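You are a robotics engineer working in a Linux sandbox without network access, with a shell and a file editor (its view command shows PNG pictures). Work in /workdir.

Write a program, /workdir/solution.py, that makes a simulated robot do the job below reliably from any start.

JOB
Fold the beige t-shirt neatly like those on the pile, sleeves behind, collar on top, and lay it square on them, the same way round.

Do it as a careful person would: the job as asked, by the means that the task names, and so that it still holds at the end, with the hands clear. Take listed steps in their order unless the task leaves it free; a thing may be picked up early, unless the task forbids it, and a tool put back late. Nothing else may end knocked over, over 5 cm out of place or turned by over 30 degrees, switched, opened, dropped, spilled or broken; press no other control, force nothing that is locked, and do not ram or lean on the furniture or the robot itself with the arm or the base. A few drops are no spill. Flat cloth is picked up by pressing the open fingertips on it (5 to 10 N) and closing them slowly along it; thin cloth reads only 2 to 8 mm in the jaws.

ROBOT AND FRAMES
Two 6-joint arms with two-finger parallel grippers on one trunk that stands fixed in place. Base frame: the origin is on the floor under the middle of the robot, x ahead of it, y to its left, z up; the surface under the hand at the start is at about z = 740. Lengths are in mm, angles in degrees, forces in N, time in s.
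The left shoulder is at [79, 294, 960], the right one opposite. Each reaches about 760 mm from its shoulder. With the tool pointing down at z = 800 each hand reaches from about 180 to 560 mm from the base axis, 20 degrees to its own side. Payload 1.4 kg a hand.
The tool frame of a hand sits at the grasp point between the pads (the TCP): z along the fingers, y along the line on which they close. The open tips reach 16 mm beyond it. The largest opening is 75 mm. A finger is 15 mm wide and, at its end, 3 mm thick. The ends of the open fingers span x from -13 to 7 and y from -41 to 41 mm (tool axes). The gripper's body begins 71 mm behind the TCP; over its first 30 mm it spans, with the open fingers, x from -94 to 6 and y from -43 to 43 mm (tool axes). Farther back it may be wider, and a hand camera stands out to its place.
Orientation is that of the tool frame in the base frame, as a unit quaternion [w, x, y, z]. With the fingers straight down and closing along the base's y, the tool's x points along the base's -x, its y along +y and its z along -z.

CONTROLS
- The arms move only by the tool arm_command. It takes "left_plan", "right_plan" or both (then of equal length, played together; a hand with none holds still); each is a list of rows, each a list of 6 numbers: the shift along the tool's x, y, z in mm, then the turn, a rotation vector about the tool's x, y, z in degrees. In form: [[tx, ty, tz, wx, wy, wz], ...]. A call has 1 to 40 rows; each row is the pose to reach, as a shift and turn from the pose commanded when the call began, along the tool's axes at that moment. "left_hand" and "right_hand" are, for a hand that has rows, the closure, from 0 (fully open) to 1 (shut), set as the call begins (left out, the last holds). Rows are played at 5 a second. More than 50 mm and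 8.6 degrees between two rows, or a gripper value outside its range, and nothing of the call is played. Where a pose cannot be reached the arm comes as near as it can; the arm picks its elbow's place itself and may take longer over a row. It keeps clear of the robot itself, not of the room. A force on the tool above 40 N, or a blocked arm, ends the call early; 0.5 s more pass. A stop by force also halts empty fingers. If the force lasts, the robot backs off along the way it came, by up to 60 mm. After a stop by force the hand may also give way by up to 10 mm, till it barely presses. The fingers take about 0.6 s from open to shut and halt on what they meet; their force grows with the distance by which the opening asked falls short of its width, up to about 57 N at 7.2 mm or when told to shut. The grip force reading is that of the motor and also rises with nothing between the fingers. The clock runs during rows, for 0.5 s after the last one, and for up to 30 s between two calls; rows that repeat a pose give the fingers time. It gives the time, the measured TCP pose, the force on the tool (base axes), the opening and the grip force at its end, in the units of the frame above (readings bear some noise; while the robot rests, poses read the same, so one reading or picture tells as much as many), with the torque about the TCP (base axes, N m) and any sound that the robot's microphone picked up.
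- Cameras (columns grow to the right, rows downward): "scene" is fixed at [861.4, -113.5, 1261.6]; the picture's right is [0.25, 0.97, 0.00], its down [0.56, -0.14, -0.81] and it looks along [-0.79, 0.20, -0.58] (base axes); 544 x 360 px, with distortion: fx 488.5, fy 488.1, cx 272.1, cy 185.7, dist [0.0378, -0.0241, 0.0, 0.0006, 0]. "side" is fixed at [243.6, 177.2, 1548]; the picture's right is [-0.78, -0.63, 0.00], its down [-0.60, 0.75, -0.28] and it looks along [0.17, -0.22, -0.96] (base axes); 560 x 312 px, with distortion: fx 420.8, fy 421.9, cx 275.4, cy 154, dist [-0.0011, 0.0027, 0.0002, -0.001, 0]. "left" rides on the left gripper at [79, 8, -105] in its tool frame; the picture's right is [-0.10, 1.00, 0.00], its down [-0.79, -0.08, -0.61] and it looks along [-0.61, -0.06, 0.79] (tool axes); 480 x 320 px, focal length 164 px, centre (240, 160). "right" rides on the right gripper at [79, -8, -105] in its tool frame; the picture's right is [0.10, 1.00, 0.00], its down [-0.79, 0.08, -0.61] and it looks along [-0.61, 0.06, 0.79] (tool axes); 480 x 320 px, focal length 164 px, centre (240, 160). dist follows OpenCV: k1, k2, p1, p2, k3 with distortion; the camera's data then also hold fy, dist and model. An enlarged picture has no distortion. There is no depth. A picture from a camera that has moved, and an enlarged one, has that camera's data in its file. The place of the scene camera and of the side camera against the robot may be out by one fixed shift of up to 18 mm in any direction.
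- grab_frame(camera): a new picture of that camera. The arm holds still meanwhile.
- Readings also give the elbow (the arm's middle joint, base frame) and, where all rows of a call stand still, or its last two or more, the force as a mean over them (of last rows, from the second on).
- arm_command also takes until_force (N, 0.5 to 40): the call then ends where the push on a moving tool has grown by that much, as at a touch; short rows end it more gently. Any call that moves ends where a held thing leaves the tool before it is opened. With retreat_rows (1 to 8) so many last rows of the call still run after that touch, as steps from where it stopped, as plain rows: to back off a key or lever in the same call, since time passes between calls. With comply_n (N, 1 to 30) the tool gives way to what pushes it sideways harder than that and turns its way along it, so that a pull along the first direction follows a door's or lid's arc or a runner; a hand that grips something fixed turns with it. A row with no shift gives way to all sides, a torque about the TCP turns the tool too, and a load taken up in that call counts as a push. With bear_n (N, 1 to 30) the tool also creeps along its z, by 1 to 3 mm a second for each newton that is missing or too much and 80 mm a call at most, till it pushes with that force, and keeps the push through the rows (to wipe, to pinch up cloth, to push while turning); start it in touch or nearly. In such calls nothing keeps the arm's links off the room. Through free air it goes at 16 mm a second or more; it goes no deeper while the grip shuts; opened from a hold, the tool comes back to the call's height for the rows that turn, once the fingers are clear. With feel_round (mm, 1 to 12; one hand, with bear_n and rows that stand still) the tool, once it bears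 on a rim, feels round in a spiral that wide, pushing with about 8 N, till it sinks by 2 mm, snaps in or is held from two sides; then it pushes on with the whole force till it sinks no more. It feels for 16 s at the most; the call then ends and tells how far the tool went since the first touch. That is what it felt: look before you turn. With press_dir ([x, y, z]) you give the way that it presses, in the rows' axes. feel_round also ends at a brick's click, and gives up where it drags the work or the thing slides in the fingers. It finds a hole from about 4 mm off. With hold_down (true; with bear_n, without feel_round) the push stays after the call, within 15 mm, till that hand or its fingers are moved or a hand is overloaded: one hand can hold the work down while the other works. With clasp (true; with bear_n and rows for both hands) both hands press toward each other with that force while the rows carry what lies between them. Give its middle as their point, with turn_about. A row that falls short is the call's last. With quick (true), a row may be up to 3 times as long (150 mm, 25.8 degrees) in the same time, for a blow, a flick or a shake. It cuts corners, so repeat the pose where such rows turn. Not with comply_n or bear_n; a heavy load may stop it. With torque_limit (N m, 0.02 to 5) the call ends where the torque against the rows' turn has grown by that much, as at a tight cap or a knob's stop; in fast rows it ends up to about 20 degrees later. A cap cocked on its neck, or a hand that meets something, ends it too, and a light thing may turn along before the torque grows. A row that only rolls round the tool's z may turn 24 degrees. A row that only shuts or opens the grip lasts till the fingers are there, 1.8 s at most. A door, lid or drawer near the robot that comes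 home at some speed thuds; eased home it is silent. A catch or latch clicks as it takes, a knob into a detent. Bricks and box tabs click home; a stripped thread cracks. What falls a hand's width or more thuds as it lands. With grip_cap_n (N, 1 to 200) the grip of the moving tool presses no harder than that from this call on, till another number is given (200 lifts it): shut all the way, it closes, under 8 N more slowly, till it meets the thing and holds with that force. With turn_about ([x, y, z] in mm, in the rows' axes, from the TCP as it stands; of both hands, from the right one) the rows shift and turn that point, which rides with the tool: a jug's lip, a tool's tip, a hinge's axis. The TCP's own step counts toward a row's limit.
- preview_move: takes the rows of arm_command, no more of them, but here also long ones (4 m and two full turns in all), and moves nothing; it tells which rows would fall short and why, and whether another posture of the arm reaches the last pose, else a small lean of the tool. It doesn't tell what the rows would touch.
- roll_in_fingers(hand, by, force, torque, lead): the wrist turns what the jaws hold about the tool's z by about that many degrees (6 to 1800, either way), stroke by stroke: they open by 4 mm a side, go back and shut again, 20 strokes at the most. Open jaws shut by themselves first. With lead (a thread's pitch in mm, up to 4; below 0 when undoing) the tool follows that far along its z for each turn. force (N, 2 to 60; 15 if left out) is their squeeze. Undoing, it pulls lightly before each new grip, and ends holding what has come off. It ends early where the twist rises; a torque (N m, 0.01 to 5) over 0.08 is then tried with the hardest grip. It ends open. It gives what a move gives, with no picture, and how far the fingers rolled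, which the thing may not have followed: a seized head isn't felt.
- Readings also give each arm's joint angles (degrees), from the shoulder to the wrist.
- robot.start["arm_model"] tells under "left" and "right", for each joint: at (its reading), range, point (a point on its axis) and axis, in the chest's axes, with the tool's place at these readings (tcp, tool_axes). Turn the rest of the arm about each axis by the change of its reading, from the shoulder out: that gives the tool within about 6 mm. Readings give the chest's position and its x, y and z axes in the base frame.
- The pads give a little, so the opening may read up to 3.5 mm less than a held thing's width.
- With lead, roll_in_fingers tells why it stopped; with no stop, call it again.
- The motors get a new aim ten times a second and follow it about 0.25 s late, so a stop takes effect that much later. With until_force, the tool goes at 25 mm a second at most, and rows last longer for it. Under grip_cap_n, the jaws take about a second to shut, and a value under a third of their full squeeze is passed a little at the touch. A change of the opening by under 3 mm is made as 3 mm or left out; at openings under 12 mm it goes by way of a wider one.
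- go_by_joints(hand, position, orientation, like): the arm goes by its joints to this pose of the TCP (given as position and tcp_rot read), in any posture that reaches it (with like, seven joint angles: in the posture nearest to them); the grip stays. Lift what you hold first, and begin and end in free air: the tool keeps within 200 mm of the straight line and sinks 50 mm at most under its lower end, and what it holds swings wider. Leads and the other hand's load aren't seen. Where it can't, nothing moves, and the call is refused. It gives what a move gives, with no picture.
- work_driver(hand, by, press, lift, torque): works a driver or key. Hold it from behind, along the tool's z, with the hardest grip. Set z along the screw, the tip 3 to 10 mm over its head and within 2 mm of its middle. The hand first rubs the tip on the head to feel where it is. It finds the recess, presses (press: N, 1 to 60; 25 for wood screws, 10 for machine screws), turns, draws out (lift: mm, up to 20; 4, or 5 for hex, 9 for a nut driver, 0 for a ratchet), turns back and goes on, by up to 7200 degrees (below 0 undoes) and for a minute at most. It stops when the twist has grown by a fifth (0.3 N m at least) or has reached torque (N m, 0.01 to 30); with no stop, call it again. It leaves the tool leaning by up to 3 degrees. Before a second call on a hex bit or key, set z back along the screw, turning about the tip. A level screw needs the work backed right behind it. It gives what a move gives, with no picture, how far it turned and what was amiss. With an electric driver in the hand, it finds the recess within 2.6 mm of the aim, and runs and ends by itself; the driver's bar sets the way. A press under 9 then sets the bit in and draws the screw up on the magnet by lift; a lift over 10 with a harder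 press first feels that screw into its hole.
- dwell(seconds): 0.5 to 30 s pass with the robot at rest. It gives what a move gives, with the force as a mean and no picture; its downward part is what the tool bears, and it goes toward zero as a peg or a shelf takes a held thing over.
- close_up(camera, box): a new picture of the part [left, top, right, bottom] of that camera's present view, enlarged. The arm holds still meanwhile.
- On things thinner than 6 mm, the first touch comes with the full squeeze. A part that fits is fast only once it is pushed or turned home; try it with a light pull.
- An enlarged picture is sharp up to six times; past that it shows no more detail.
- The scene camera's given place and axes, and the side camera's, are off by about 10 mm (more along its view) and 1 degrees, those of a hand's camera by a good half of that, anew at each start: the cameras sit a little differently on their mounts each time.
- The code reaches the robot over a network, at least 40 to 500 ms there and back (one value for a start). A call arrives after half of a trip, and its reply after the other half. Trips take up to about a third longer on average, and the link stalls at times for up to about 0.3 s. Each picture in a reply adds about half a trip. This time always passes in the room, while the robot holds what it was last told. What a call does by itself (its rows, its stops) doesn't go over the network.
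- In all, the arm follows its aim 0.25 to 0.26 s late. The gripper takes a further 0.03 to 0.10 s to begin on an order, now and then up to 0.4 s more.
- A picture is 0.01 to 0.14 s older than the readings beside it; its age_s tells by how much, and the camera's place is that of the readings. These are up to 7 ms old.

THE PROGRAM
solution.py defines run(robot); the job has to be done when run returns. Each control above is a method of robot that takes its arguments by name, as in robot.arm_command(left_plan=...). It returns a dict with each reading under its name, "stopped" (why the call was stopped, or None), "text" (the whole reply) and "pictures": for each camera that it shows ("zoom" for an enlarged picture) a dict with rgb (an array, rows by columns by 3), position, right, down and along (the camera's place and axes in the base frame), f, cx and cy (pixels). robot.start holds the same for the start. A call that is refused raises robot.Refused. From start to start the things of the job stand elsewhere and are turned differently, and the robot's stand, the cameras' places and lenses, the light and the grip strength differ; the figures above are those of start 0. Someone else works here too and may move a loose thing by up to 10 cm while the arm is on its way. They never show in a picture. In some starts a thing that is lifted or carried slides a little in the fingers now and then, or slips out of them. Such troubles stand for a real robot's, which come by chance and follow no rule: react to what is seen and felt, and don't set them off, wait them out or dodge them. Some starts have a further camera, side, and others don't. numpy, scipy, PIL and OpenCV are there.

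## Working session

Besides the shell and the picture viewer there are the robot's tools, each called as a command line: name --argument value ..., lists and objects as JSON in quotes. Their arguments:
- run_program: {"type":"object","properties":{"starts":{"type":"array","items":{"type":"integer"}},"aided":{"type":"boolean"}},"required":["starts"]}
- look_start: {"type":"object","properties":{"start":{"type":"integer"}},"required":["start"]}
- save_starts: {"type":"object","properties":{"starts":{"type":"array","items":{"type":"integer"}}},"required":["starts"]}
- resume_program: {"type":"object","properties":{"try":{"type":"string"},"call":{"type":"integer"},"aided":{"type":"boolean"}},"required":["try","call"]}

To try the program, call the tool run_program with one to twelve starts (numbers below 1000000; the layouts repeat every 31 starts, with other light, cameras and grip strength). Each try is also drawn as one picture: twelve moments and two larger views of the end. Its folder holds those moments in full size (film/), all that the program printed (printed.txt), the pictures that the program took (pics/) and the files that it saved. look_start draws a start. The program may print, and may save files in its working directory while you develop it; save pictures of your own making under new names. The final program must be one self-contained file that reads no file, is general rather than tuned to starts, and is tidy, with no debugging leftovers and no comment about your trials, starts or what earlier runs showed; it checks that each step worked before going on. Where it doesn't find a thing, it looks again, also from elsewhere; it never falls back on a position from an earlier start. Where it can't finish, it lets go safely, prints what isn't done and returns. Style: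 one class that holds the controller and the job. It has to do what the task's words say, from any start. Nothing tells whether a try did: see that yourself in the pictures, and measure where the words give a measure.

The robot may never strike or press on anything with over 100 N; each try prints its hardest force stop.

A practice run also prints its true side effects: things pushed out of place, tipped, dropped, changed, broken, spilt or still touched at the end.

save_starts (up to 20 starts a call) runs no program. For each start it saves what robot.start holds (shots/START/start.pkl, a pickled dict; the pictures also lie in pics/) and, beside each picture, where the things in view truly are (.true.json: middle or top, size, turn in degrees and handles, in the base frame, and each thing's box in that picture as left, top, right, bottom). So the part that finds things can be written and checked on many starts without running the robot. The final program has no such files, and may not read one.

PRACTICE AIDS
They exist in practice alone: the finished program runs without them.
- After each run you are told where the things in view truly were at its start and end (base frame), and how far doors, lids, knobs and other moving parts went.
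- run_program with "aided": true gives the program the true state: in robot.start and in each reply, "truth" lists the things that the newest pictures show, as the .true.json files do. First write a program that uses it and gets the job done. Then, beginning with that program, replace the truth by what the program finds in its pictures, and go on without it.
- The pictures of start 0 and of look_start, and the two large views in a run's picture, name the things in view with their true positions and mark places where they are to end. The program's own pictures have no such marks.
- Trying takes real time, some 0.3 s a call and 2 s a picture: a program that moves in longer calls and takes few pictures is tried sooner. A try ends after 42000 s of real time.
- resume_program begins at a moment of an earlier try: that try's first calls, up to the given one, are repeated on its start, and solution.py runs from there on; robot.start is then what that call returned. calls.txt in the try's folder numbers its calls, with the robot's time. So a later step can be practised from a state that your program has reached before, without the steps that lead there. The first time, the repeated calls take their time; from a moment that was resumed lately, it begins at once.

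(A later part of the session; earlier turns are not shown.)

```bash
cd /workdir; ls; ls dev; wc -l dev/*.py; cat dev/core.py
```

```text
dev
pics
runs
shots
solution.py
start0
a.png
apex.py
b.png
ba.py
base.py
cal.py
cal12.pkl
cal16.pkl
cal4.pkl
cal9.pkl
core.py
core_v1.py
e1.py
e10.py
e11.py
e2.py
e3.py
e4.py
e5.py
e6.py
e7.py
e8.py
e9.py
fake.py
hooks.py
jfit.py
jfit2.py
jfit3.py
job.py
job_v1.py
kin.py
mk.sh
mont.py
off.py
ov.py
pnp.py
rect.py
sheet.py
sig.py
t.py
t2.py
t3.py
tile.py
tops.py
views.pkl
    31 dev/apex.py
    39 dev/ba.py
   167 dev/base.py
     1 dev/cal.py
   481 dev/core.py
   441 dev/core_v1.py
    22 dev/e1.py
    20 dev/e10.py
     8 dev/e11.py
    26 dev/e2.py
    16 dev/e3.py
     5 dev/e4.py
    11 dev/e5.py
     7 dev/e6.py
    13 dev/e7.py
    12 dev/e8.py
    10 dev/e9.py
    41 dev/fake.py
    46 dev/hooks.py
    52 dev/jfit.py
    45 dev/jfit2.py
    42 dev/jfit3.py
   200 dev/job.py
    78 dev/job_v1.py
    44 dev/kin.py
    10 dev/mont.py
    16 dev/off.py
    12 dev/ov.py
    65 dev/pnp.py
    24 dev/rect.py
    12 dev/sheet.py
     3 dev/sig.py
    10 dev/t.py
    49 dev/t2.py
    25 dev/t3.py
     9 dev/tile.py
    15 dev/tops.py
  2108 total
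"""Folds a t-shirt that lies back up on the table and lays it on the pile beside it."""
import cv2
import numpy as np
from scipy.optimize import least_squares
from scipy.spatial.transform import Rotation

HANDS = ("right", "left")
SIDE = {"right": -1, "left": 1}
X, Y, Z = np.eye(3)
TABLE = 740.0

# The arm: link lengths in mm, joint stiffness in N mm / rad, places in the tool frame.
UPPER_ARM, FOREARM, WRIST_DROP, SHOULDER_OUT, FOREARM_BEND = 264.0, 252.2, 74.0, 20.0, 13.8
STIFFNESS = np.array([95, 95, 95, 15, 15, 15]) * 1e3
TIP = np.array([-3.0, 0.0, 16.0])
WRIST = np.array([-44.0, 0.0, -166.0])
FINGER_POINTS = np.array([[4.3, -39.0, 15.0], [4.3, 39.0, 15.0]])
OPEN = 75.0
# What an arm's readings may be off by: joint zeros and sag (degrees), and a linear field of shifts (mm).
ERROR_SPREAD = np.r_[1, 3, 3, 4, 2.5, 4, 0.7, 0.7, np.tile([10, 3, 3, 3], 3)]

# Half of the flat shirt's outline: u runs from the hem to the collar, v to the left.
OUTLINE = np.array([(0, 0), (0, 166.3), (261, 166.2), (246, 203.5), (340, 261.3), (376.3, 203),
                    (405.7, 147), (420.7, 108), (436.8, 67.2), (448.5, 53.2), (437.6, 33),
                    (433.9, 16), (433.7, 0)], float)
NECK, COLLAR_TIPS = OUTLINE[-1, 0], OUTLINE[:, 0].max()
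CLOTH, WOOD = 1, -1

# A shape is (x, y, yaw) and five cuts: each side's distance from the middle at hem and neck, and the bottom's u.
RIGHT, LEFT, BOTTOM = slice(3, 5), slice(5, 7), 7
CUT = {"right": RIGHT, "left": LEFT}
UNFOLDED = np.array([400.0, 400, 400, 400, -100])
FOLDED = np.array([94.0, 94, 94, 94, 219])

# Poses over the shirt as (u, v outward, height, yaw outward, tilt).
WIDE_VIEWS = ((60, 120, 240, 0, 0), (150, 200, 240, -70, 0), (160, 60, 240, -20, 0), (100, 0, 200, 30, 0),
              (40, 80, 220, -90, 0))
NEAR_VIEWS = ((30, 100, 100, -90, 0), (40, 130, 110, 0, 0), (250, 120, 200, -50, 10), (320, 230, 120, -50, 0),
              (300, 210, 130, 20, 10), (290, 0, 170, 0, 20))


def turn(axis, degrees=1.0):
    return cv2.Rodrigues(np.radians(np.asarray(axis, float) * degrees))[0]


def turn_between(a, b):
    """The rotation vector, in degrees and base axes, that takes orientation a to b."""
    return np.degrees(Rotation.from_matrix(b @ a.T).as_rotvec())


def blend(a, b, share):
    return a[0] + (b[0] - a[0]) * share, turn(turn_between(a[1], b[1]), share) @ a[1]


def unit(vector):
    return vector / np.linalg.norm(vector)


def tool(yaw, tilt=0.0, lean=0.0):
    """Fingers down, turned by yaw, tilted about the closing line and leaned along it."""
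    return turn(Z, yaw) @ turn(X, lean) @ turn(-Y, tilt) @ np.diag([-1.0, 1.0, -1.0])


def place(frame, u, v, height=0.0):
    """The base-frame point at (u, v) of a frame (x, y, yaw) on the table."""
    return np.array([frame[0], frame[1], TABLE]) + turn(Z, frame[2]) @ [u, v, height]


def local(frame, points):
    """The (u, v) of base-frame points in a frame on the table."""
    return (np.asarray(points)[..., :2] - frame[:2]) @ turn(Z, frame[2])[:2, :2]


def outline_gap(points):
    """How far (u, v) points lie outside the flat shirt's outline."""
    edge = np.diff(OUTLINE, axis=0)
    offset = np.c_[points[:, 0], np.abs(points[:, 1])][:, None] - OUTLINE[:-1]
    along = np.clip((offset * edge).sum(2) / (edge * edge).sum(1), 0, 1)
    distance = np.linalg.norm(offset - along[..., None] * edge, axis=2)
    rows, nearest = np.arange(len(points)), distance.argmin(1)
    offset, edge = offset[rows, nearest], edge[nearest]
    return distance[rows, nearest] * np.sign(edge[:, 0] * offset[:, 1] - edge[:, 1] * offset[:, 0])


def shape_gap(shape, points):
    """How far base-frame points lie outside a shape: a frame and the cuts that folds make in the outline."""
    uv = local(shape, points)
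    share = np.c_[1 - uv[:, 0] / NECK, uv[:, 0] / NECK]
    return np.max([outline_gap(uv), -uv[:, 1] - share @ shape[RIGHT], uv[:, 1] - share @ shape[LEFT],
                   shape[BOTTOM] - uv[:, 0]], axis=0)


def robust_fit(misfit, start, spread, widths, expected=None):
    """Gauss-Newton steps that heed misfits of about each width in turn and keep near the expected values."""
    state, expected = start, start if expected is None else expected
    free = np.eye(len(start))[spread > 0] * spread
    for width in widths:
        now = misfit(state)
        slopes = np.array([misfit(state + 1e-5 * step) - now for step in free]).T / 1e-5
        weight = 0.4 / (1 + (now / width) ** 2) ** 0.75 / np.sqrt(width) * (np.abs(slopes / spread[spread > 0]).max(1) < 100)
        state = state - np.linalg.lstsq(np.vstack([slopes * weight[:, None], np.eye(len(free))]), np.r_[
            now * weight, (state - expected)[spread > 0] / spread[spread > 0]], rcond=None)[0] @ free
    return state


class ShirtFolder:
    def __init__(self, robot):
        self.robot = robot
        self.reading = robot.start
        chest = np.array(robot.start["chest position"], float)
        self.base = {h: chest + np.array(robot.start["arm_model"][h]["point"][0]) * [1, 1, 0] for h in HANDS}
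        self.sent = {h: self.read_pose(h) for h in HANDS}
        self.error = {h: np.zeros(len(ERROR_SPREAD)) for h in HANDS}
        self.stated_mount = {}
        for hand in HANDS:
            tip, axes = self.sent[hand]
            position, rows = self.camera_of(robot.start["pictures"][hand])
            self.stated_mount[hand] = axes.T @ (position - tip), rows @ axes
        self.mount = dict(self.stated_mount)
        self.colours = {}
        self.shirt = None

    # The arms' geometry. A pose is (middle of the fingertips, tool axes).

    def read_pose(self, hand):
        w, x, y, z = self.reading[hand + "_tcp_rot"]
        axes = Rotation.from_quat([x, y, z, w]).as_matrix()
        return np.array(self.reading[hand + "_position"]) + axes @ TIP, axes

    def linkage(self, hand, pose):
        """Each joint's point and axis for a pose, and whether the joints' ranges allow it."""
        tip, axes = pose
        base, fingers = self.base[hand], axes[:, 2]
        wrist = tip + axes @ (WRIST - TIP)
        out = unit((wrist - base) * [1, 1, 0])
        across = np.array([-out[1], out[0], 0.0])
        pitch = np.arctan2(-fingers[2], fingers @ out)
        drop = np.cos(pitch) * out - np.sin(pitch) * Z
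        hinge = np.sin(pitch) * out + np.cos(pitch) * Z
        shoulder, knuckle = base + SHOULDER_OUT * out, wrist - WRIST_DROP * drop
        span = knuckle - shoulder
        length = np.linalg.norm(span)
        rise = np.arccos(np.clip((length ** 2 + UPPER_ARM ** 2 - FOREARM ** 2) / (2 * length * UPPER_ARM), -1, 1))
        elbow = shoulder + turn(across, -np.degrees(rise)) @ span * UPPER_ARM / length
        forearm = knuckle - elbow
        bend = np.degrees(pitch - np.arctan2(-forearm[2], forearm @ out)) - FOREARM_BEND
        roll = np.degrees(np.arctan2(-axes[:, 1] @ hinge, -axes[:, 0] @ hinge))
        allowed = 130 < length < 508 and abs(bend) < 85 and abs(roll) < 115
        return (np.array([base, shoulder, elbow, knuckle, wrist, wrist]),
                np.array([Z, across, across, across, hinge, fingers]), allowed)

    def bent(self, hand, pose, angles):
        """The pose after turning each joint by a few degrees."""
        tip, axes = pose
        points, directions, _ = self.linkage(hand, pose)
        for point, direction, angle in list(zip(points, directions, angles))[::-1]:
            rotation = turn(direction, angle)
            tip, axes = point + rotation @ (tip - point), rotation @ axes
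        return tip, axes

    def actual(self, hand, pose):
        """Where the hand truly is when the motors read this pose."""
        error = self.error[hand]
        angles = error[:6].copy()
        angles[1:3] += error[6:8] * (np.linalg.norm((pose[0] - self.base[hand])[:2]) - 450) / 200
        tip, axes = self.bent(hand, pose, angles)
        return tip + error[8:].reshape(3, 4) @ np.r_[1, (pose[0] - [450, 0, 880]) / 200], axes

    def nominal(self, hand, pose, ease=True):
        """The pose to ask of the motors; with ease the tool is tilted as far as the reach needs."""
        tip, axes = pose
        for _ in range(3):
            true_tip, true_axes = self.actual(hand, (tip, axes))
            tip, axes = tip + pose[0] - true_tip, pose[1] @ true_axes.T @ axes
            if ease:
                axes = self.eased(hand, (tip, axes))[1]
        return tip, axes

    def eased(self, hand, pose):
        _, directions, allowed = self.linkage(hand, pose)
        if not allowed:
            for angle in np.outer(np.arange(1.5, 80, 1.5), [-1, 1]).ravel():
                tilted = pose[0], turn(directions[1], angle) @ pose[1]
                if self.linkage(hand, tilted)[2]:
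                    return tilted
        return pose

    def reaches(self, hand, pose):
        return self.linkage(hand, self.nominal(hand, pose, ease=False))[2]

    def steepest(self, hand, tip, yaw, lean=0.0, least=0):
        """The most upright tool that reaches a point with some room to spare, or None."""
        for tilt in range(least, 52, 2):
            axes = tool(yaw, tilt, lean)
            if all(self.reaches(hand, (tip + rise * Z, axes)) for rise in (-12, 25)):
                return axes
        return None

    def pressed(self, hand, pose, force):
        """The command under which the soft joints press down at a pose with that force."""
        points, directions, _ = self.linkage(hand, pose)
        torque = np.cross(directions, pose[0] - points) @ (-force * Z)
        return self.bent(hand, pose, np.degrees(torque / STIFFNESS))

    def pose(self, hand):
        return self.actual(hand, self.read_pose(hand))

    def aim(self, hand):
        return self.actual(hand, self.sent[hand])

    def opening(self, hand):
        return self.reading[hand + "_grip_width"]

    # Motion

    def command(self, **arguments):
        self.reading = self.robot.arm_command(**arguments)

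    def plan(self, hand, poses):
        tip, axes = self.sent[hand]
        return [np.r_[axes.T @ (p - r @ TIP - tip) + TIP, axes.T @ turn_between(axes, r)].tolist() for p, r in poses]

    def can_press(self, hand, pose):
        """Whether the arm, by its own preview, keeps clear of the robot when it presses down at a pose."""
        tip, axes = self.pressed(hand, self.nominal(hand, pose), 12)
        way = [(tip + 120 * Z, axes), (tip + 40 * Z, axes), (tip - 6 * X, axes)]
        return "fall short" not in self.robot.preview_move(**{hand + "_plan": self.plan(hand, way)})["text"]

    def rows_along(self, ways, step, swing):
        """Cuts the hands' ways into equal numbers of poses no more than step and swing apart."""
        rows = {h: [self.sent[h]] for h in ways}
        for goals in zip(*ways.values()):
            legs = {h: (rows[h][-1], goal) for h, goal in zip(ways, goals)}
            count = int(np.ceil(max(max(np.linalg.norm(b[0] - a[0]) / step, 1,
                                        np.linalg.norm(turn_between(a[1], b[1])) / swing) for a, b in legs.values())))
            for hand, (a, b) in legs.items():
                rows[hand] += [self.eased(hand, blend(a, b, (k + 1) / count)) for k in range(count)]
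        return {h: rows[h][1:] for h in ways}

    def play(self, ways, step=44.0, opening=None, hold=0, **options):
        """Plays ways of motor poses; tells whether they were played to the end."""
        poses = self.rows_along(self.rows_along(ways, step, 7.9), 46.0, 8.4)
        poses = {h: way + way[-1:] * hold for h, way in poses.items()}
        for first in range(0, len(next(iter(poses.values()))), 40):
            arguments = dict(options)
            for hand, way in poses.items():
                arguments[hand + "_plan"] = self.plan(hand, way[first:first + 40])
                if opening is not None:
                    arguments[hand + "_hand"] = 1 - opening / OPEN
            self.command(**arguments)
            for hand, way in poses.items():
                self.sent[hand] = way[first:first + 40][-1]
            astray = [h for h in ways if np.linalg.norm(self.sent[h][0] - self.read_pose(h)[0]) > 70]
            if self.reading["stopped"] or astray or "as far as" in self.reading["text"]:
                self.sent.update({h: self.read_pose(h) for h in ways})
                return False
        return True

    def follow(self, ways, **options):
        return self.play({h: [self.nominal(h, pose) for pose in way] for h, way in ways.items()}, **options)

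    def go(self, goals, **options):
        return self.follow({h: [pose] for h, pose in goals.items()}, **options)

    def grip(self, hands, opening, hold=1):
        return self.play({h: [self.sent[h]] for h in hands}, opening=opening, hold=hold)

    # Pictures

    @staticmethod
    def camera_of(picture):
        return np.array(picture["position"], float), np.array([picture[k] for k in ("right", "down", "along")], float)

    @staticmethod
    def shades(rgb):
        """Per pixel: a tint that tells wood from cloth in glare and shadow, brightness, redness and yellowness."""
        red, green, blue = np.log(cv2.GaussianBlur(rgb.astype(np.float32), (0, 0), 0.8) + 2).transpose(2, 0, 1)
        return np.array([red - 1.25 * green + 0.25 * blue, np.exp(green), red - green, green - blue])

    @staticmethod
    def pixels(view, points):
        """Where points given in the camera's axes show in a picture."""
        depth = np.where(points[..., 2:] > 1, points[..., 2:], np.nan)
        return np.nan_to_num(points[..., :2] / depth * view["f"] + [view["cx"], view["cy"]], nan=-1e4)

    def view_of(self, hand, picture):
        position, rows = self.camera_of(picture)
        offset, mount_rows = self.stated_mount[hand]
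        axes = Rotation.from_matrix(rows.T @ mount_rows).as_matrix()
        return dict(picture, hand=hand, pose=(position - axes @ offset, axes), opening=self.opening(hand))

    def snap(self, hand):
        return self.view_of(hand, self.robot.grab_frame(camera=hand)["pictures"][hand])

    def camera(self, view):
        tip, axes = self.actual(view["hand"], view["pose"])
        offset, rows = self.mount[view["hand"]]
        return tip + axes @ offset, rows @ axes.T

    def clear_of_gripper(self, view):
        """The part of a picture that the gripper does not hide."""
        offset, rows = self.mount[view["hand"]]
        tips = FINGER_POINTS * [1, (view["opening"] + 3) / (OPEN + 3), 1] - TIP
        a, b = self.pixels(view, (tips - offset) @ rows.T)
        grid = np.dstack(np.meshgrid(*map(np.arange, view["rgb"].shape[1::-1]))) - (a + b) / 2
        along = unit(rows[:2, 1])
        aside, below = np.abs(grid @ along) - np.linalg.norm(b - a) / 2, grid @ [-along[1], along[0]]
        return (below < -6) | ((aside < -9) & (below < 45)) | (aside > 1.25 * below + 12)

    def learn_colours(self, view):
        """Splits the bright part of a view of shirt and table into its two tints."""
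        shades, usable = self.shades(view["rgb"]), self.clear_of_gripper(view)
        usable[:, :70] = usable[:, -70:] = False
        shades = shades[:, usable & (shades[1] > 0.4 * np.percentile(shades[1][usable], 90))]
        tint = shades[0]
        split = np.percentile(tint, [10, 90]).mean()
        for _ in range(8):
            split = 0.5 * np.median(tint[tint < split]) + 0.5 * np.median(tint[tint >= split])
        self.colours[view["hand"]] = split, *np.median(shades[1:, tint < split], axis=1)

    def labels(self, view):
        if "labels" not in view:
            split, bright, cloth_red, cloth_yellow = self.colours[view["hand"]]
            tint, light, red, yellow = self.shades(view["rgb"])
            red, yellow, square = red - cloth_red, yellow - cloth_yellow, np.ones((3, 3), np.uint8)
            printed = np.uint8((red > 0.17) & (yellow < 0.25 * red) & (light > 0.2 * bright))
            printed = cv2.dilate(cv2.morphologyEx(printed, cv2.MORPH_OPEN, square), square, iterations=2)
            cloth = cv2.morphologyEx((tint < split) & (light > 0.42 * bright) | printed, cv2.MORPH_OPEN, square) > 0
            wood = (tint >= split) & (light > 0.2 * bright) & ~cloth
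            view["labels"] = (CLOTH * cloth + WOOD * wood) * self.clear_of_gripper(view)
        return view["labels"]

    def edge_rays(self, view):
        """Rays, in the camera's axes, to places where cloth borders on wood."""
        if "rays" not in view:
            labels, found = np.pad(self.labels(view), 4), []
            for dy, dx in ((0, 1), (1, 0), (0, -1), (-1, 0)):
                def ahead(count):
                    return np.roll(labels, (-count * dy, -count * dx), (0, 1))
                y, x = np.nonzero((labels == CLOTH) & (ahead(1) != CLOTH) & (ahead(2) == WOOD)
                                  & (ahead(4) == WOOD) & (ahead(-3) == CLOTH))
                found.append(np.c_[x + dx / 2, y + dy / 2] - 3.5)
            spots = np.vstack(found)[::2]
            view["rays"] = np.c_[(spots - [view["cx"], view["cy"]]) / view["f"], np.ones(len(spots))]
        return view["rays"]

    def edge_points(self, view, height=2.0):
        """The cloth's edge on a level plane, and how many pixels a millimetre there is worth."""
        position, rows = self.camera(view)
        rays = self.edge_rays(view) @ rows
        rays /= np.linalg.norm(rays, axis=1, keepdims=True)
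        slope = np.maximum(-rays[:, 2], 1e-3)
        distance = (position[2] - TABLE - height) / slope
        return position + rays * distance[:, None], view["f"] * np.sqrt(slope) / distance

    def top_view(self, views, frame, us, vs, height=2.0):
        """Cloth (above 0), wood (below 0) and unseen (0) on a grid; nearer and steeper views count more."""
        grid = place(frame, 0, 0, height) + np.dstack(np.meshgrid(us, vs, indexing="ij")) @ turn(Z, frame[2]).T[:2]
        total, weights = np.zeros(grid.shape[:2]), np.full(grid.shape[:2], 1e-9)
        for view in views:
            position, rows = self.camera(view)
            spots = np.float32(self.pixels(view, (grid - position) @ rows.T) - 0.5)
            seen = cv2.remap(np.float32(self.labels(view)), spots[..., 0], spots[..., 1], cv2.INTER_LINEAR)
            distance = np.linalg.norm(grid - position, axis=2)
            weight = ((position[2] - TABLE - height) / distance) ** 4 * (300 / distance) ** 2
            total += seen * weight
            weights += np.abs(seen) * weight
        return total / weights

    # Finding the shirt, and the errors of the arms and cameras against it

    def learn_mount(self, view):
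        """Corrects the camera's place on the hand by the two open fingertips that it shows."""
        scale, corner = 4, np.array([150, 105])
        patch = cv2.resize(np.float32(view["rgb"][105:185, 150:330, 0]), None, fx=scale, fy=scale,
                           interpolation=cv2.INTER_CUBIC)
        dark, tips = np.percentile(patch, 5), []
        for index, half in enumerate(np.hsplit(patch, 2)):
            limit = dark + 0.4 * (np.percentile(half, 60) - dark)
            for _ in range(2):
                parts = cv2.connectedComponents(np.uint8(half < limit))[1]
                y, x = np.nonzero(parts == np.bincount(parts[-1], parts[-1] > 0).argmax())
                top = y < y.min() + 2 * scale
                if y.min() < 4 * scale:
                    return None
                above = half[y.min() - 4 * scale:y.min() - 2 * scale, x[top].min():x[top].max() + 1]
                limit = (dark + np.median(above)) / 2
            tips.append(corner + (np.array([x[top].mean() + index * half.shape[1], y[top].mean()]) + 0.5) / scale)
        offset, rows = self.stated_mount[view["hand"]]

        def misfit(change):
            seen = self.pixels(view, (FINGER_POINTS - TIP - offset - change[:3]) @ turn(change[3:]) @ rows.T)
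            return np.r_[(seen - tips).ravel() / 0.3, change[:3] / 7, change[3:] / 0.5]
        return least_squares(misfit, np.zeros(6)).x

    def search(self, views, cuts, yaws, height=2.0, near=None):
        """The shape with these cuts that best covers what the views show, within 150 mm of near if given."""
        cell, size, corner = 6.0, 110, np.array([-200, -1000])
        xs, ys = np.arange(corner[0], 1100, cell), np.arange(corner[1], 900, cell)
        seen = np.float32(self.top_view(views, np.zeros(3), xs, ys, height))
        grid = (np.dstack(np.meshgrid(np.arange(size), np.arange(size), indexing="ij")) - size / 2) * cell
        middles = np.dstack(np.meshgrid(xs[:1 - size], ys[:1 - size], indexing="ij")) + size / 2 * cell
        middle_u, best = (max(cuts[-1], 0) + NECK) / 2, (-np.inf, None)
        for yaw in yaws:
            origin = turn(Z, yaw)[:2, 0] * -middle_u
            gap = shape_gap(np.r_[origin, yaw, cuts], grid.reshape(-1, 2)).reshape(size, size)
            score = cv2.matchTemplate(seen, np.float32((gap < 0) - 1.0 * ((gap > 0) & (gap < 40))), cv2.TM_CCORR)
            if near is not None:
                score[np.linalg.norm(middles - place(near, middle_u, 0)[:2], axis=2) > 150] = -np.inf
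            if score.max() > best[0]:
                best = score.max(), np.r_[middles.reshape(-1, 2)[score.argmax()] + origin, yaw, cuts]
        return best[1]

    def fit_shape(self, views, guess, spread, heights=(2.0,), keep=None):
        """Fits a shape that fills these heights to the cloth's edges; also gives how many points lie on it."""
        layers = [np.concatenate([self.edge_points(view, height)[0] for view in views]) for height in heights]
        worth = np.concatenate([self.edge_points(view, heights[-1])[1] for view in views])
        kept = np.abs(shape_gap(guess, layers[-1])) < 70
        if keep is not None:
            kept &= keep(*local(guess, layers[-1]).T)

        def misfit(shape):
            return np.min([shape_gap(shape, points[kept]) for points in layers], axis=0) * np.minimum(worth[kept], 0.7)
        shape = robust_fit(misfit, guess, np.array(spread, float), (12, 8, 5, 3, 2, 2, 1.5, 1.5))
        return shape, int((np.abs(misfit(shape)) < 1.5).sum())

    def fit_errors(self, views):
        """Fits the shirt's frame and both arms' errors to the outline in all views."""
        def misfit(values):
            self.shirt, self.error = np.r_[values[:3], UNFOLDED], dict(zip(HANDS, np.split(values[3:], 2)))
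            return np.concatenate([outline_gap(local(self.shirt, points)) * worth
                                   for points, worth in map(self.edge_points, views)])
        start = np.r_[self.shirt[:3], self.error["right"], self.error["left"]]
        misfit(robust_fit(misfit, start, np.r_[200, 200, 50, ERROR_SPREAD, ERROR_SPREAD], (12, 8, 5, 3, 2, 1.5, 1, 1),
                          start * (np.arange(len(start)) < 3)))

    def agreement(self, view, frame):
        """The share of the cloth's edge near the outline that lies on it."""
        points, worth = self.edge_points(view)
        gap = np.abs(outline_gap(local(frame, points)))
        return (gap * worth < 2.5).sum() / max((gap < 30).sum(), 40)

    def over(self, hand, u, v, height, yaw=0.0, tilt=0.0):
        """A pose over the shirt; v and yaw count outward, to the hand's own side."""
        return place(self.shirt, u, SIDE[hand] * v, height), tool(self.shirt[2] + SIDE[hand] * yaw, tilt)

    def parked(self, hand):
        return np.array([260.0, SIDE[hand] * 400.0, 960.0]), tool(0)

    def calibrate(self):
        for spot in ((330, 150), (400, 120), (300, 300)):
            self.go({h: (np.array([spot[0], SIDE[h] * spot[1] + 20, 980.0]), tool(10)) for h in HANDS}, opening=OPEN)
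            views = [self.snap(h) for h in HANDS]
            for view in views:
                self.learn_colours(view)
            self.shirt = self.search(views, UNFOLDED, range(-180, 180, 6))
            self.go({h: self.parked(h) for h in HANDS})
            views, mounts = [], {}
            for hand in HANDS:
                for pose in WIDE_VIEWS:
                    self.go({hand: self.over(hand, *pose)})
                    views.append(self.snap(hand))
                self.go({hand: self.parked(hand)})
                self.learn_colours(views[-len(WIDE_VIEWS)])
                mounts = [m for m in map(self.learn_mount, views[-len(WIDE_VIEWS):]) if m is not None]
                change = np.median(mounts, axis=0) if mounts else np.zeros(6)
                offset, rows = self.stated_mount[hand]
                self.mount[hand] = offset + change[:3], rows @ turn(change[3:]).T
            self.shirt = self.search(views, UNFOLDED, self.shirt[2] + np.arange(-12, 13, 3))
            self.fit_errors(views)
            for hand in HANDS:
                for pose in NEAR_VIEWS:
                    self.go({hand: self.over(hand, *pose)})
                    views.append(self.snap(hand))
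                self.go({hand: self.parked(hand)})
            self.fit_errors(views)
            self.note("calibrated", self.shirt, [round(self.agreement(v, self.shirt), 2) for v in views], self.error)
            if np.percentile([self.agreement(view, self.shirt) for view in views], 15) > 0.55:
                return views
            self.error = {h: np.zeros(len(ERROR_SPREAD)) for h in HANDS}
        raise RuntimeError("no t-shirt was found lying flat on the table")
```

```bash
cd /workdir; cat dev/job.py; cat dev/hooks.py; cat dev/e11.py; cat dev/mk.sh; cat dev/off.py; cat dev/fake.py
```

```text
    # Looking at the work

    def look(self, hand, poses):
        views = []
        for pose in poses:
            self.go({hand: pose})
            views.append(self.snap(hand))
        return views

    def viewpoint(self, hand, target, yaw, distance=370.0):
        """A pose within reach from which the camera has the target in the clear part of its picture."""
        upright = tool(yaw)
        sight = upright @ unit(np.array([-0.25, 0, 1]))
        ideal = target - distance * sight
        for share in np.arange(0, 0.7, 0.02):
            camera = ideal + (self.base[hand] - ideal) * [share, share, 0]
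            axes = turn(np.degrees(np.cross(sight, unit(target - camera)))) @ upright
            pose = camera - axes @ self.mount[hand][0], axes
            if self.reaches(hand, pose):
                break
        return pose

    def around_pile(self, pile, height):
        middle = place(pile, (FOLDED[-1] + COLLAR_TIPS) / 2, 0, height)
        return [self.viewpoint("right", middle, pile[2] + yaw, 330) for yaw in (-90, 0, 90)]

    def find_pile(self):
        views = self.look("right", [(np.array([420, -300, 1000.0]), tool(-90)), (np.array([400, -380, 1000.0]), tool(-10))])
        guess = self.search(views, FOLDED, range(-88, 90, 8), 36)
        views = self.look("right", self.around_pile(guess, 40))
        self.pile, count = self.fit_shape(views, guess, [30, 30, 10, 1, 1, 1, 1, 3], (10, 36))
        self.note("pile", self.pile, count)

    def survey(self, hands, spread, heights, tag=""):
        middle, views = place(self.shirt, (max(self.shirt[BOTTOM], 0) + NECK) / 2, 0), []
        for hand in hands:
            views += self.look(hand, [self.viewpoint(hand, middle + SIDE[hand] * 25 * Y, self.shirt[2] - SIDE[hand] * 90)])
            self.go({hand: self.parked(hand)})
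        self.shirt, count = self.fit_shape(views, self.shirt, spread, heights)
        self.note("survey", tag, self.shirt, count)
        self.tell(tag)
        self.picture(tag, views)
        return views

    def find_corner(self, view, corner, outward):
        """The (u, v) of the cloth's corner that points outward near the expected one, or None."""
        us, vs = (np.arange(middle - 80, middle + 80, 1.0) for middle in corner)
        cloth = np.uint8(self.top_view([view], self.shirt, us, vs, 3.0) > 0)
        parts = cv2.connectedComponents(cv2.morphologyEx(cloth, cv2.MORPH_OPEN, np.ones((3, 3), np.uint8)))[1]
        inside = parts[tuple(np.int32(80 - 68 * outward))]
        points = np.argwhere(parts == inside) + [us[0], vs[0]]
        reach = points @ outward
        found = points[reach > reach.max() - 3].mean(0) + 3 * outward
        self.note("corner", found - corner, inside)
        return found if inside and np.abs(found - corner).max() < 65 else None

    # Handling cloth

    def lag(self, hand):
        """How far, on the level, friction has left the hand from its aim."""
        return (self.read_pose(hand)[0] - self.sent[hand][0]) * [1, 1, 0]

    def hover(self, goals, opening, rises=(90, 55, 32)):
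        self.follow({h: [(tip + rise * Z, axes) for rise in rises] for h, (tip, axes) in goals.items()}, opening=opening)

    def pinch(self, goals, force=9.0, tag=""):
        """Presses the open fingertips on the cloth from a hover and shuts them; gives the hands that hold it."""
        down = {h: self.nominal(h, (tip - self.lag(h), axes)) for h, (tip, axes) in goals.items()}
        self.play({h: [(pose[0] + 14 * Z, pose[1]), pose, self.pressed(h, pose, force)] for h, pose in down.items()}, step=16)
        self.note("pressed", tag, {h: (self.pose(h)[0] - goals[h][0], self.reading[h + "_ft_force"]) for h in goals})
        self.peek(tag + "pressed", goals)
        self.grip(goals, 0, hold=2)
        self.note("shut", {h: (self.pose(h)[0] - goals[h][0], self.opening(h), self.reading[h + "_ft_force"]) for h in goals})
        self.peek(tag + "shut", goals)
        return [h for h in goals if self.opening(h) > 0.6]

    def let_go(self, hands, opening=30):
        self.grip(hands, opening)
        ways = {}
        for hand in hands:
            tip, axes = self.aim(hand)
            ways[hand] = [(tip + 15 * Z - 25 * axes[:, 2], axes), (tip + 80 * Z - 55 * axes[:, 2], axes)]
        self.follow(ways)

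    def swing(self, hand, goal, arch, bow=0.0):
        """Carries what a hand holds over to the goal in a half ellipse."""
        start = self.pose(hand)[0] * [1, 1, 0] + TABLE * Z, self.aim(hand)[1]
        height, way = arch * np.linalg.norm(goal[0] - start[0]) / 2, []
        for angle in np.linspace(0, np.pi, 9):
            share = (1 - np.cos(angle)) / 2
            tip, axes = blend(start, goal, share)
            way.append((tip + (Z * height + turn(Z, self.shirt[2])[:, 0] * bow * share * 1.5) * np.sin(angle), axes))
        self.follow({hand: way}, step=30)
        self.note("swung", local(self.shirt, self.pose(hand)[0]), round(self.pose(hand)[0][2] - TABLE), self.opening(hand))

    def fold_corner(self, hand, ahead=0, end=44):
        side = SIDE[hand]
        self.go({hand: self.over(hand, 50, 150, 130)}, opening=OPEN)
        corner = self.find_corner(self.snap(hand), OUTLINE[1] * [1, side], unit(np.array([-1.0, side])))
        for inset in range(16, 90, 8):
            grip = self.over(hand, corner[0] + inset, abs(corner[1]) - 15, 0, 0, -14)
            if self.can_press(hand, grip):
                break
        self.note("inset", inset)
        self.hover({hand: grip}, 32, (55, 32))
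        self.pinch({hand: grip}, tag="corner")
        self.swing(hand, self.over(hand, inset + ahead, end, 14, 0, -14), 0.8)
        self.let_go([hand])

    def fold_side(self, hand, corner=None, end=(338, -26), arch=0.7, bow=0):
        side = SIDE[hand]
        if corner is not None:
            self.fold_corner(hand, **corner)
        cuff = place(self.shirt, 332, side * 246)
        axes = self.steepest(hand, cuff, self.shirt[2] + side * 25)
        self.go({hand: (cuff + 90 * Z, axes)}, opening=OPEN)
        view = self.snap(hand)
        self.save("cuff", view["rgb"])
        cuff = place(self.shirt, *self.find_corner(view, OUTLINE[4] * [1, side], np.array([0.23, side * 0.97])) - [8, side * 15])
        grip = cuff, self.steepest(hand, cuff, self.shirt[2] + side * 25)
        self.hover({hand: grip}, 36, (55, 32))
        self.pinch({hand: grip}, tag="cuff")
        self.swing(hand, self.over(hand, *end, 15, 25), arch, bow)
        self.let_go([hand])
        self.shirt[CUT[hand]] = 90
        spread = np.r_[10, 10, 2, 3, 3, 3, 3, 0]
        spread[CUT[hand]] = 15
        self.grip([hand], OPEN, hold=0)
        self.survey([hand, HANDS[hand == "right"]], spread, (3, 12), tag=hand)

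    def fold_up(self, hands=HANDS, inset=22, half=64, lift=230, short=30, opening=44, fold_x=290):
        middle = (self.shirt[5] - self.shirt[3]) / 2
        vs = {h: middle + SIDE[h] * half * (len(hands) - 1) for h in hands}
        axes = {h: tool(self.shirt[2] - SIDE[h] * 90, 20) for h in hands}

        def poses(u, height, shift=0.0):
            return {h: (place(self.shirt, u, vs[h] + shift, height), axes[h]) for h in hands}

        def carry(way, shift=0.0):
            self.follow({h: [poses(u, height, shift)[h] for u, height in way] for h in hands}, step=25)
        self.go(poses(inset + 20, 150))
        self.hover(poses(inset, 0), opening)
        self.pinch(poses(inset, 2), tag="hem")
        fold_u = max((fold_x - self.shirt[0]) / 0.965, 20)
        carry([(inset + 15, 50), (fold_u - 30, 0.6 * lift), (max(fold_u - 60, -10), lift)])
        self.note("lifted", {h: self.opening(h) for h in hands})
        self.peek("lifted", ["scene"])
        views = [self.snap(h) for h in hands]
        for view in views: self.save("lifted", view["rgb"])
        guess = self.shirt.copy()
        guess[:2] = place(self.shirt, max(fold_u - 60, -10) + 275 - NECK, 0)[:2]
        moved, count = self.fit_shape(views, guess, [30, 30, 4, 1, 1, 1, 1, 0], (3, 12), keep=lambda u, v: u > 270)
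        self.note("dragged", local(self.shirt, moved), moved[2:], count, "guess", local(self.shirt, guess))
        self.shirt = moved
        self.tell("lifted")
        end = NECK - short
        carry([(225, 190), (330, 125), (end - 25, 60), (end, 28)], -middle)
        self.note("laid", {h: (local(self.shirt, self.pose(h)[0]), round(self.pose(h)[0][2] - TABLE), self.opening(h), self.pose(h)[1][:, 2]) for h in hands})
        self.peek("laid", ["scene", *hands])
        self.let_go(hands)
        self.go({h: (self.aim(h)[0] + 60 * Z + 100 * SIDE[h] * Y, self.aim(h)[1]) for h in hands})
        self.go({"left": self.parked("left")}, opening=OPEN)
        self.shirt[BOTTOM] = 215
        self.survey(HANDS, [10, 10, 3, 5, 5, 5, 5, 20], (5, 20), tag="packet")

    def lay_on_pile(self, lean=10, opening=60, depth=42, lean2=50):
        hand = "right"
        middle = (self.shirt[LEFT].mean() - self.shirt[RIGHT].mean()) / 2
        axes = tool(self.shirt[2] + 90, 0, -lean)
        slant = np.radians(lean)
        tip = place(self.shirt, self.shirt[BOTTOM] + depth - opening / 2 * np.cos(slant), middle, opening / 2 * np.sin(slant) + 2)
        self.hover({hand: (tip, axes)}, opening, (120, 70, 45))
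        self.pinch({hand: (tip, axes)}, tag="fold")
        ahead = turn(Z, self.shirt[2])[:, 0]
        top = tip * [1, 1, 0] + 60 * ahead + (TABLE + 275) * Z
        self.follow({hand: [(tip + 50 * Z + 10 * ahead, axes), (tip + 150 * Z + 40 * ahead, axes), (top, axes)]}, step=25)
        self.note("hanging", self.opening(hand))
        self.peek("hang", ["scene", hand])
        self.tell("hang")
        near = self.pile[BOTTOM]
        turned = tool(self.pile[2] - 90)
        over = place(self.pile, near + 100, 0, 290)
        way = [(top + (over - top) * s, tool(self.shirt[2] + 90 + (self.pile[2] - self.shirt[2] - 180) * s)) for s in np.linspace(0, 1, 9)[1:]]
        self.follow({hand: way}, step=25)
        self.peek("spun", ["scene", hand])
        axes = tool(self.pile[2] - 90, 0, lean2)
        self.follow({hand: [(place(self.pile, near + 230, 0, 280), axes)]}, step=25)
        self.peek("over", ["side", hand])
        self.follow({hand: [(place(self.pile, near + u, 0, 42 + height), axes) for u, height in ((215, 185), (140, 100), (65, 42), (18, 22))]}, step=22)
        self.note("put", local(self.pile, self.pose(hand)[0]), self.pose(hand)[0][2] - TABLE, self.opening(hand), self.pose(hand)[1][:, 2])
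        self.peek("put", ["side", hand])
        self.grip([hand], 30)
        self.follow({hand: [(place(self.pile, near + u, 0, 42 + height), axes) for u, height in ((-30, 28), (-50, 90))]}, step=25)
        self.go({hand: self.around_pile(self.pile, 60)[0]}, opening=OPEN)
        views = self.look("right", self.around_pile(self.pile, 60))
        self.shirt = self.pile
        self.tell("final")
        self.save("final", self.mosaic(views, self.pile, np.arange(520, 150, -1), np.arange(180, -180, -1), 62))
        self.go({hand: self.parked(hand)})

import pickle,time
np.set_printoptions(precision=1,suppress=True,linewidth=220,legacy='1.25')
LOG=open('log.txt','w')
class Dev(ShirtFolder):
    n=0; truth=None; npic=0; peeks=True
    def note(s,*a): print(f"[{s.n} t={s.reading['t']:.0f}]",*a,file=LOG,flush=True)
    def command(s,**k):
        super().command(**k); s.n+=1; r=s.reading
        ex=[l for l in r['text'].split('\n') if l and not l.startswith(('left_','right_','chest','t:','left joints allow','right joints allow'))]
        if ex or r['stopped']: s.note('   ..',r['stopped'],ex)
    def grab(s,cam):
        r=s.robot.grab_frame(camera=cam); s.n+=1
        if 'truth' in r and any(t['name']=='beige t-shirt' for t in r['truth']): s.truth=r['truth']
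        return r['pictures'][cam]
    def snap(s,hand): return s.view_of(hand,s.grab(hand))
    def save(s,name,rgb):
        s.npic+=1; cv2.imwrite(f'd{s.npic:02d}_{name}.png',rgb[:,:,::-1])
    def peek(s,tag,hands):
        if s.peeks:
            for h in hands: s.save(tag+'_'+h,s.grab(h)['rgb'])
    def tell(s,tag):
        if s.truth is None: return
        T=[t for t in s.truth if t['name']=='beige t-shirt'][0]; f=lambda p:local(s.shirt,np.array(p)).round().astype(int).tolist()
        s.note('TRUTH',tag,'hemR,hemL,cuffL,cuffR',[f(p) for p in T['own_corners']],'neck',f(T['neck']),'top',T['top_z']-TABLE)
    def mosaic(s,views,frame,us,vs,height=5):
        grid=place(frame,0,0,height)+np.dstack(np.meshgrid(us,vs,indexing='ij'))@turn(Z,frame[2]).T[:2]
        im=np.zeros(grid.shape,np.uint8); best=np.zeros(grid.shape[:2])
        for v in views:
            p,R=s.camera(v); sp=np.float32(s.pixels(v,(grid-p)@R.T)-.5)
            ok=cv2.remap(np.float32(s.clear_of_gripper(v)),sp[...,0],sp[...,1],cv2.INTER_LINEAR)>.99; d=np.linalg.norm(grid-p,axis=2); w=ok*((p[2]-TABLE)/d)**4/d**2
            c=cv2.remap(v['rgb'],sp[...,0],sp[...,1],cv2.INTER_CUBIC); im[w>best]=c[w>best]; best=np.maximum(w,best)
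        if len(frame)>3:
            m=np.abs(shape_gap(frame,grid.reshape(-1,3)).reshape(im.shape[:2]))<.55; m&=(np.add.outer(np.arange(len(us)),np.arange(len(vs)))%8<3); im[m]=(0,255,0)
        return im
    def picture(s,tag,views):
        s.views[tag]=views
        s.save('top_'+tag,s.mosaic(views,s.shirt,np.arange(480,max(-30,s.shirt[7]-50),-1),np.arange(150,-150,-1),6 if s.shirt[7]<0 else 15))
    views={}; marks={}
    def state(s): return pickle.loads(pickle.dumps({k:getattr(s,k,None) for k in ('sent','error','stated_mount','mount','colours','shirt','pile','n')}))
    def mark(s,tag):
        s.marks[tag]=s.state(); s.note('MARK',tag); pickle.dump((s.marks,s.views),open('state.pkl','wb'))
    def preset(s):
        c=CAL[which(s.robot)]; s.error={h:np.array(e) for h,e in c['error'].items()}; s.mount={h:tuple(map(np.array,m)) for h,m in c['mount'].items()}
        s.colours=c['colours']; s.shirt=np.array(c['shirt']); s.go({h:s.parked(h) for h in HANDS})
def pick(robot,table,default=None): return table.get(which(robot),default)
def run(robot):
    b=Dev(robot); b.preset(); b.find_pile(); b.go({'right':b.parked('right')}); b.mark('start'); b.peeks=False
    A=dict(corner=dict(ahead=5),arch=.55); B=dict(corner=dict(ahead=32,end=36),arch=.55); C=dict(bow=-55,arch=.7); D=dict(arch=1.05,end=(338,-20))
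    k=pick(robot,{0:A,9:A,25:A,27:B,3:B,22:B,1:C,5:C,15:C,6:D,16:D,23:D})
    try:
        for h in HANDS: b.fold_side(h,**k); b.mark(h)
    except Exception as e:
        import traceback; b.note(traceback.format_exc())
cd /workdir && cat dev/core.py dev/job.py dev/sig.py dev/cal.py dev/hooks.py dev/$1.py > solution.py && python3 -c "import ast;ast.parse(open('solution.py').read())"
# offline helpers: a controller restored from a saved state
import sys,pickle,os; sys.path.insert(0,'/workdir/dev'); sys.path.insert(0,'/workdir')
import numpy as np,cv2
np.set_printoptions(precision=1,suppress=True,linewidth=220)
os.makedirs('/tmp/fake',exist_ok=True); os.chdir('/tmp/fake')
import solution as S
os.chdir('/workdir')
class R:
    def __init__(s,k): s.start=pickle.load(open(f'/workdir/shots/{k}/start.pkl','rb'))
def load(run,k,name='state.pkl'):
    d=pickle.load(open(f'/workdir/runs/{run:03d}_start{k}/{name}','rb')); b=S.Dev(R(k%31)); b.__dict__.update(d[0]); b.note=lambda *a:print(*a); return (b,)+tuple(d[1:])
def tile(ims,cols,out='dev/a.png',sc=1):
    ims=[cv2.resize(i,None,fx=sc,fy=sc,interpolation=cv2.INTER_AREA) for i in ims]
    h=max(i.shape[0] for i in ims); w=max(i.shape[1] for i in ims); ims=[np.pad(i,((0,h-i.shape[0]+2),(0,w-i.shape[1]+2),(0,0))) for i in ims]
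    while len(ims)%cols: ims.append(ims[0]*0)
    cv2.imwrite('/workdir/'+out,np.vstack([np.hstack(ims[i:i+cols]) for i in range(0,len(ims),cols)])[:,:,::-1])
# kinematic stand-in for the robot, to catch exceptions and unreachable poses before a real run
import sys,pickle,os; sys.path.insert(0,'/workdir/dev'); sys.path.insert(0,'/workdir')
import numpy as np,cv2
from scipy.spatial.transform import Rotation as Rot
import pnp
from kin import Arm
class Fake:
    class Refused(Exception): pass
    def __init__(s,k):
        s.start=pickle.load(open(f'/workdir/shots/{k}/start.pkl','rb')); s.r=dict(s.start); s.o,s.M=pnp.frame(k); s.r['text']=''; s.r['stopped']=None
        s.p={};s.m={}; s.arm={h:Arm(s.start['arm_model'][h],np.array(s.start['chest position'])) for h in('left','right')}; s.q={h:None for h in s.arm}
        for h in('left','right'):
            q=s.r[h+'_tcp_rot']; R=Rot.from_quat(q[1:]+q[:1]).as_matrix(); p=np.array(s.r[h+'_position']); s.p[h]=p,R; c=s.start['pictures'][h]
            s.m[h]=R.T@(c['position']-p),np.array([c['right'],c['down'],c['along']])@R
        poly=np.vstack([pnp.HALF,pnp.HALF[-2:0:-1]*[1,-1]]); s.G=np.zeros((1400,1400),np.uint8); cv2.fillPoly(s.G,[(poly[:,::-1]+[700,400]).astype(np.int32)],1)
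        from sig import PILE; px,py,a=PILE[k]; a=np.radians(a); c=np.array([[1,1],[1,-1],[-1,-1],[-1,1]])*[112,94]@np.array([[np.cos(a),np.sin(a)],[-np.sin(a),np.cos(a)]])+[px,py]; cv2.fillPoly(s.G,[(((c-s.o)@s.M.T)[:,::-1]+[700,400]).astype(np.int32)],1)
    def arm_command(s,**k):
        s.r=dict(s.r); n=0
        for h in('left','right'):
            if h+'_plan' not in k: continue
            p,R=s.p[h]; last=np.zeros(6); n=len(k[h+'_plan']); assert n<=40
            for row in np.array(k[h+'_plan']):
                Q=Rot.from_rotvec(row[3:],degrees=True); assert np.linalg.norm(row[:3]-last[:3])<=50,('step',row,last); assert np.degrees((Q*Rot.from_rotvec(last[3:],degrees=True).inv()).magnitude())<=8.6,'turn'; last=row
                s.p[h]=p+R@row[:3],R@Q.as_matrix(); s.q[h],e=s.arm[h].ik(*s.p[h],s.q[h])
                if e>2: print('UNREACHABLE',h,s.p[h][0].round(),e.round(),s.q[h].round())
            s.r[h+'_position']=s.p[h][0].tolist(); q=Rot.from_matrix(s.p[h][1]).as_quat(); s.r[h+'_tcp_rot']=[q[3],*q[:3]]
            if h+'_hand' in k: s.r[h+'_grip_width']=max(2,75*(1-k[h+'_hand']))
        s.r['t']+=n/5+.5; return s.r
    def preview_move(s,**k): return {'text':''}
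    def grab_frame(s,camera):
        h=camera if camera in s.p else 'left'; p,R=s.p[h]; o,M=s.m[h]; M=M@R.T; c=dict(position=p+R@o,right=M[0],down=M[1],along=M[2],f=164.1,cx=240.,cy=160.)
        yy,xx=np.mgrid[0:320,0:480]; d=pnp.rays(c,np.c_[xx.ravel(),yy.ravel()]+.5); t=(742-c['position'][2])/np.minimum(d[:,2],-1e-3); uv=(c['position'][:2]+d[:,:2]*t[:,None]-s.o)@s.M.T
        m=s.G[np.clip(uv[:,0]+400,0,1399).astype(int),np.clip(uv[:,1]+700,0,1399).astype(int)].reshape(320,480,1)
        c['rgb']=np.where(m,[190,165,130],[150,100,60]).astype(np.uint8)
        for sg in(-1,1):
            q=(np.array([4.3,sg*39,15])-o)@s.m[h][1].T; x,y=q[:2]/q[2]*164.1+[240,160]; cv2.fillPoly(c['rgb'],[np.int32([[x,y],[x-sg*3,y+70],[x+sg*70,y+70]])],(30,30,30))
        return {'pictures':{camera:c}}
if __name__=='__main__':
    os.makedirs('/tmp/fake',exist_ok=True); os.chdir('/tmp/fake'); import solution
    for k in sys.argv[1:]: solution.run(Fake(int(k)))
    print(open('log.txt').read()[-6000:])
```

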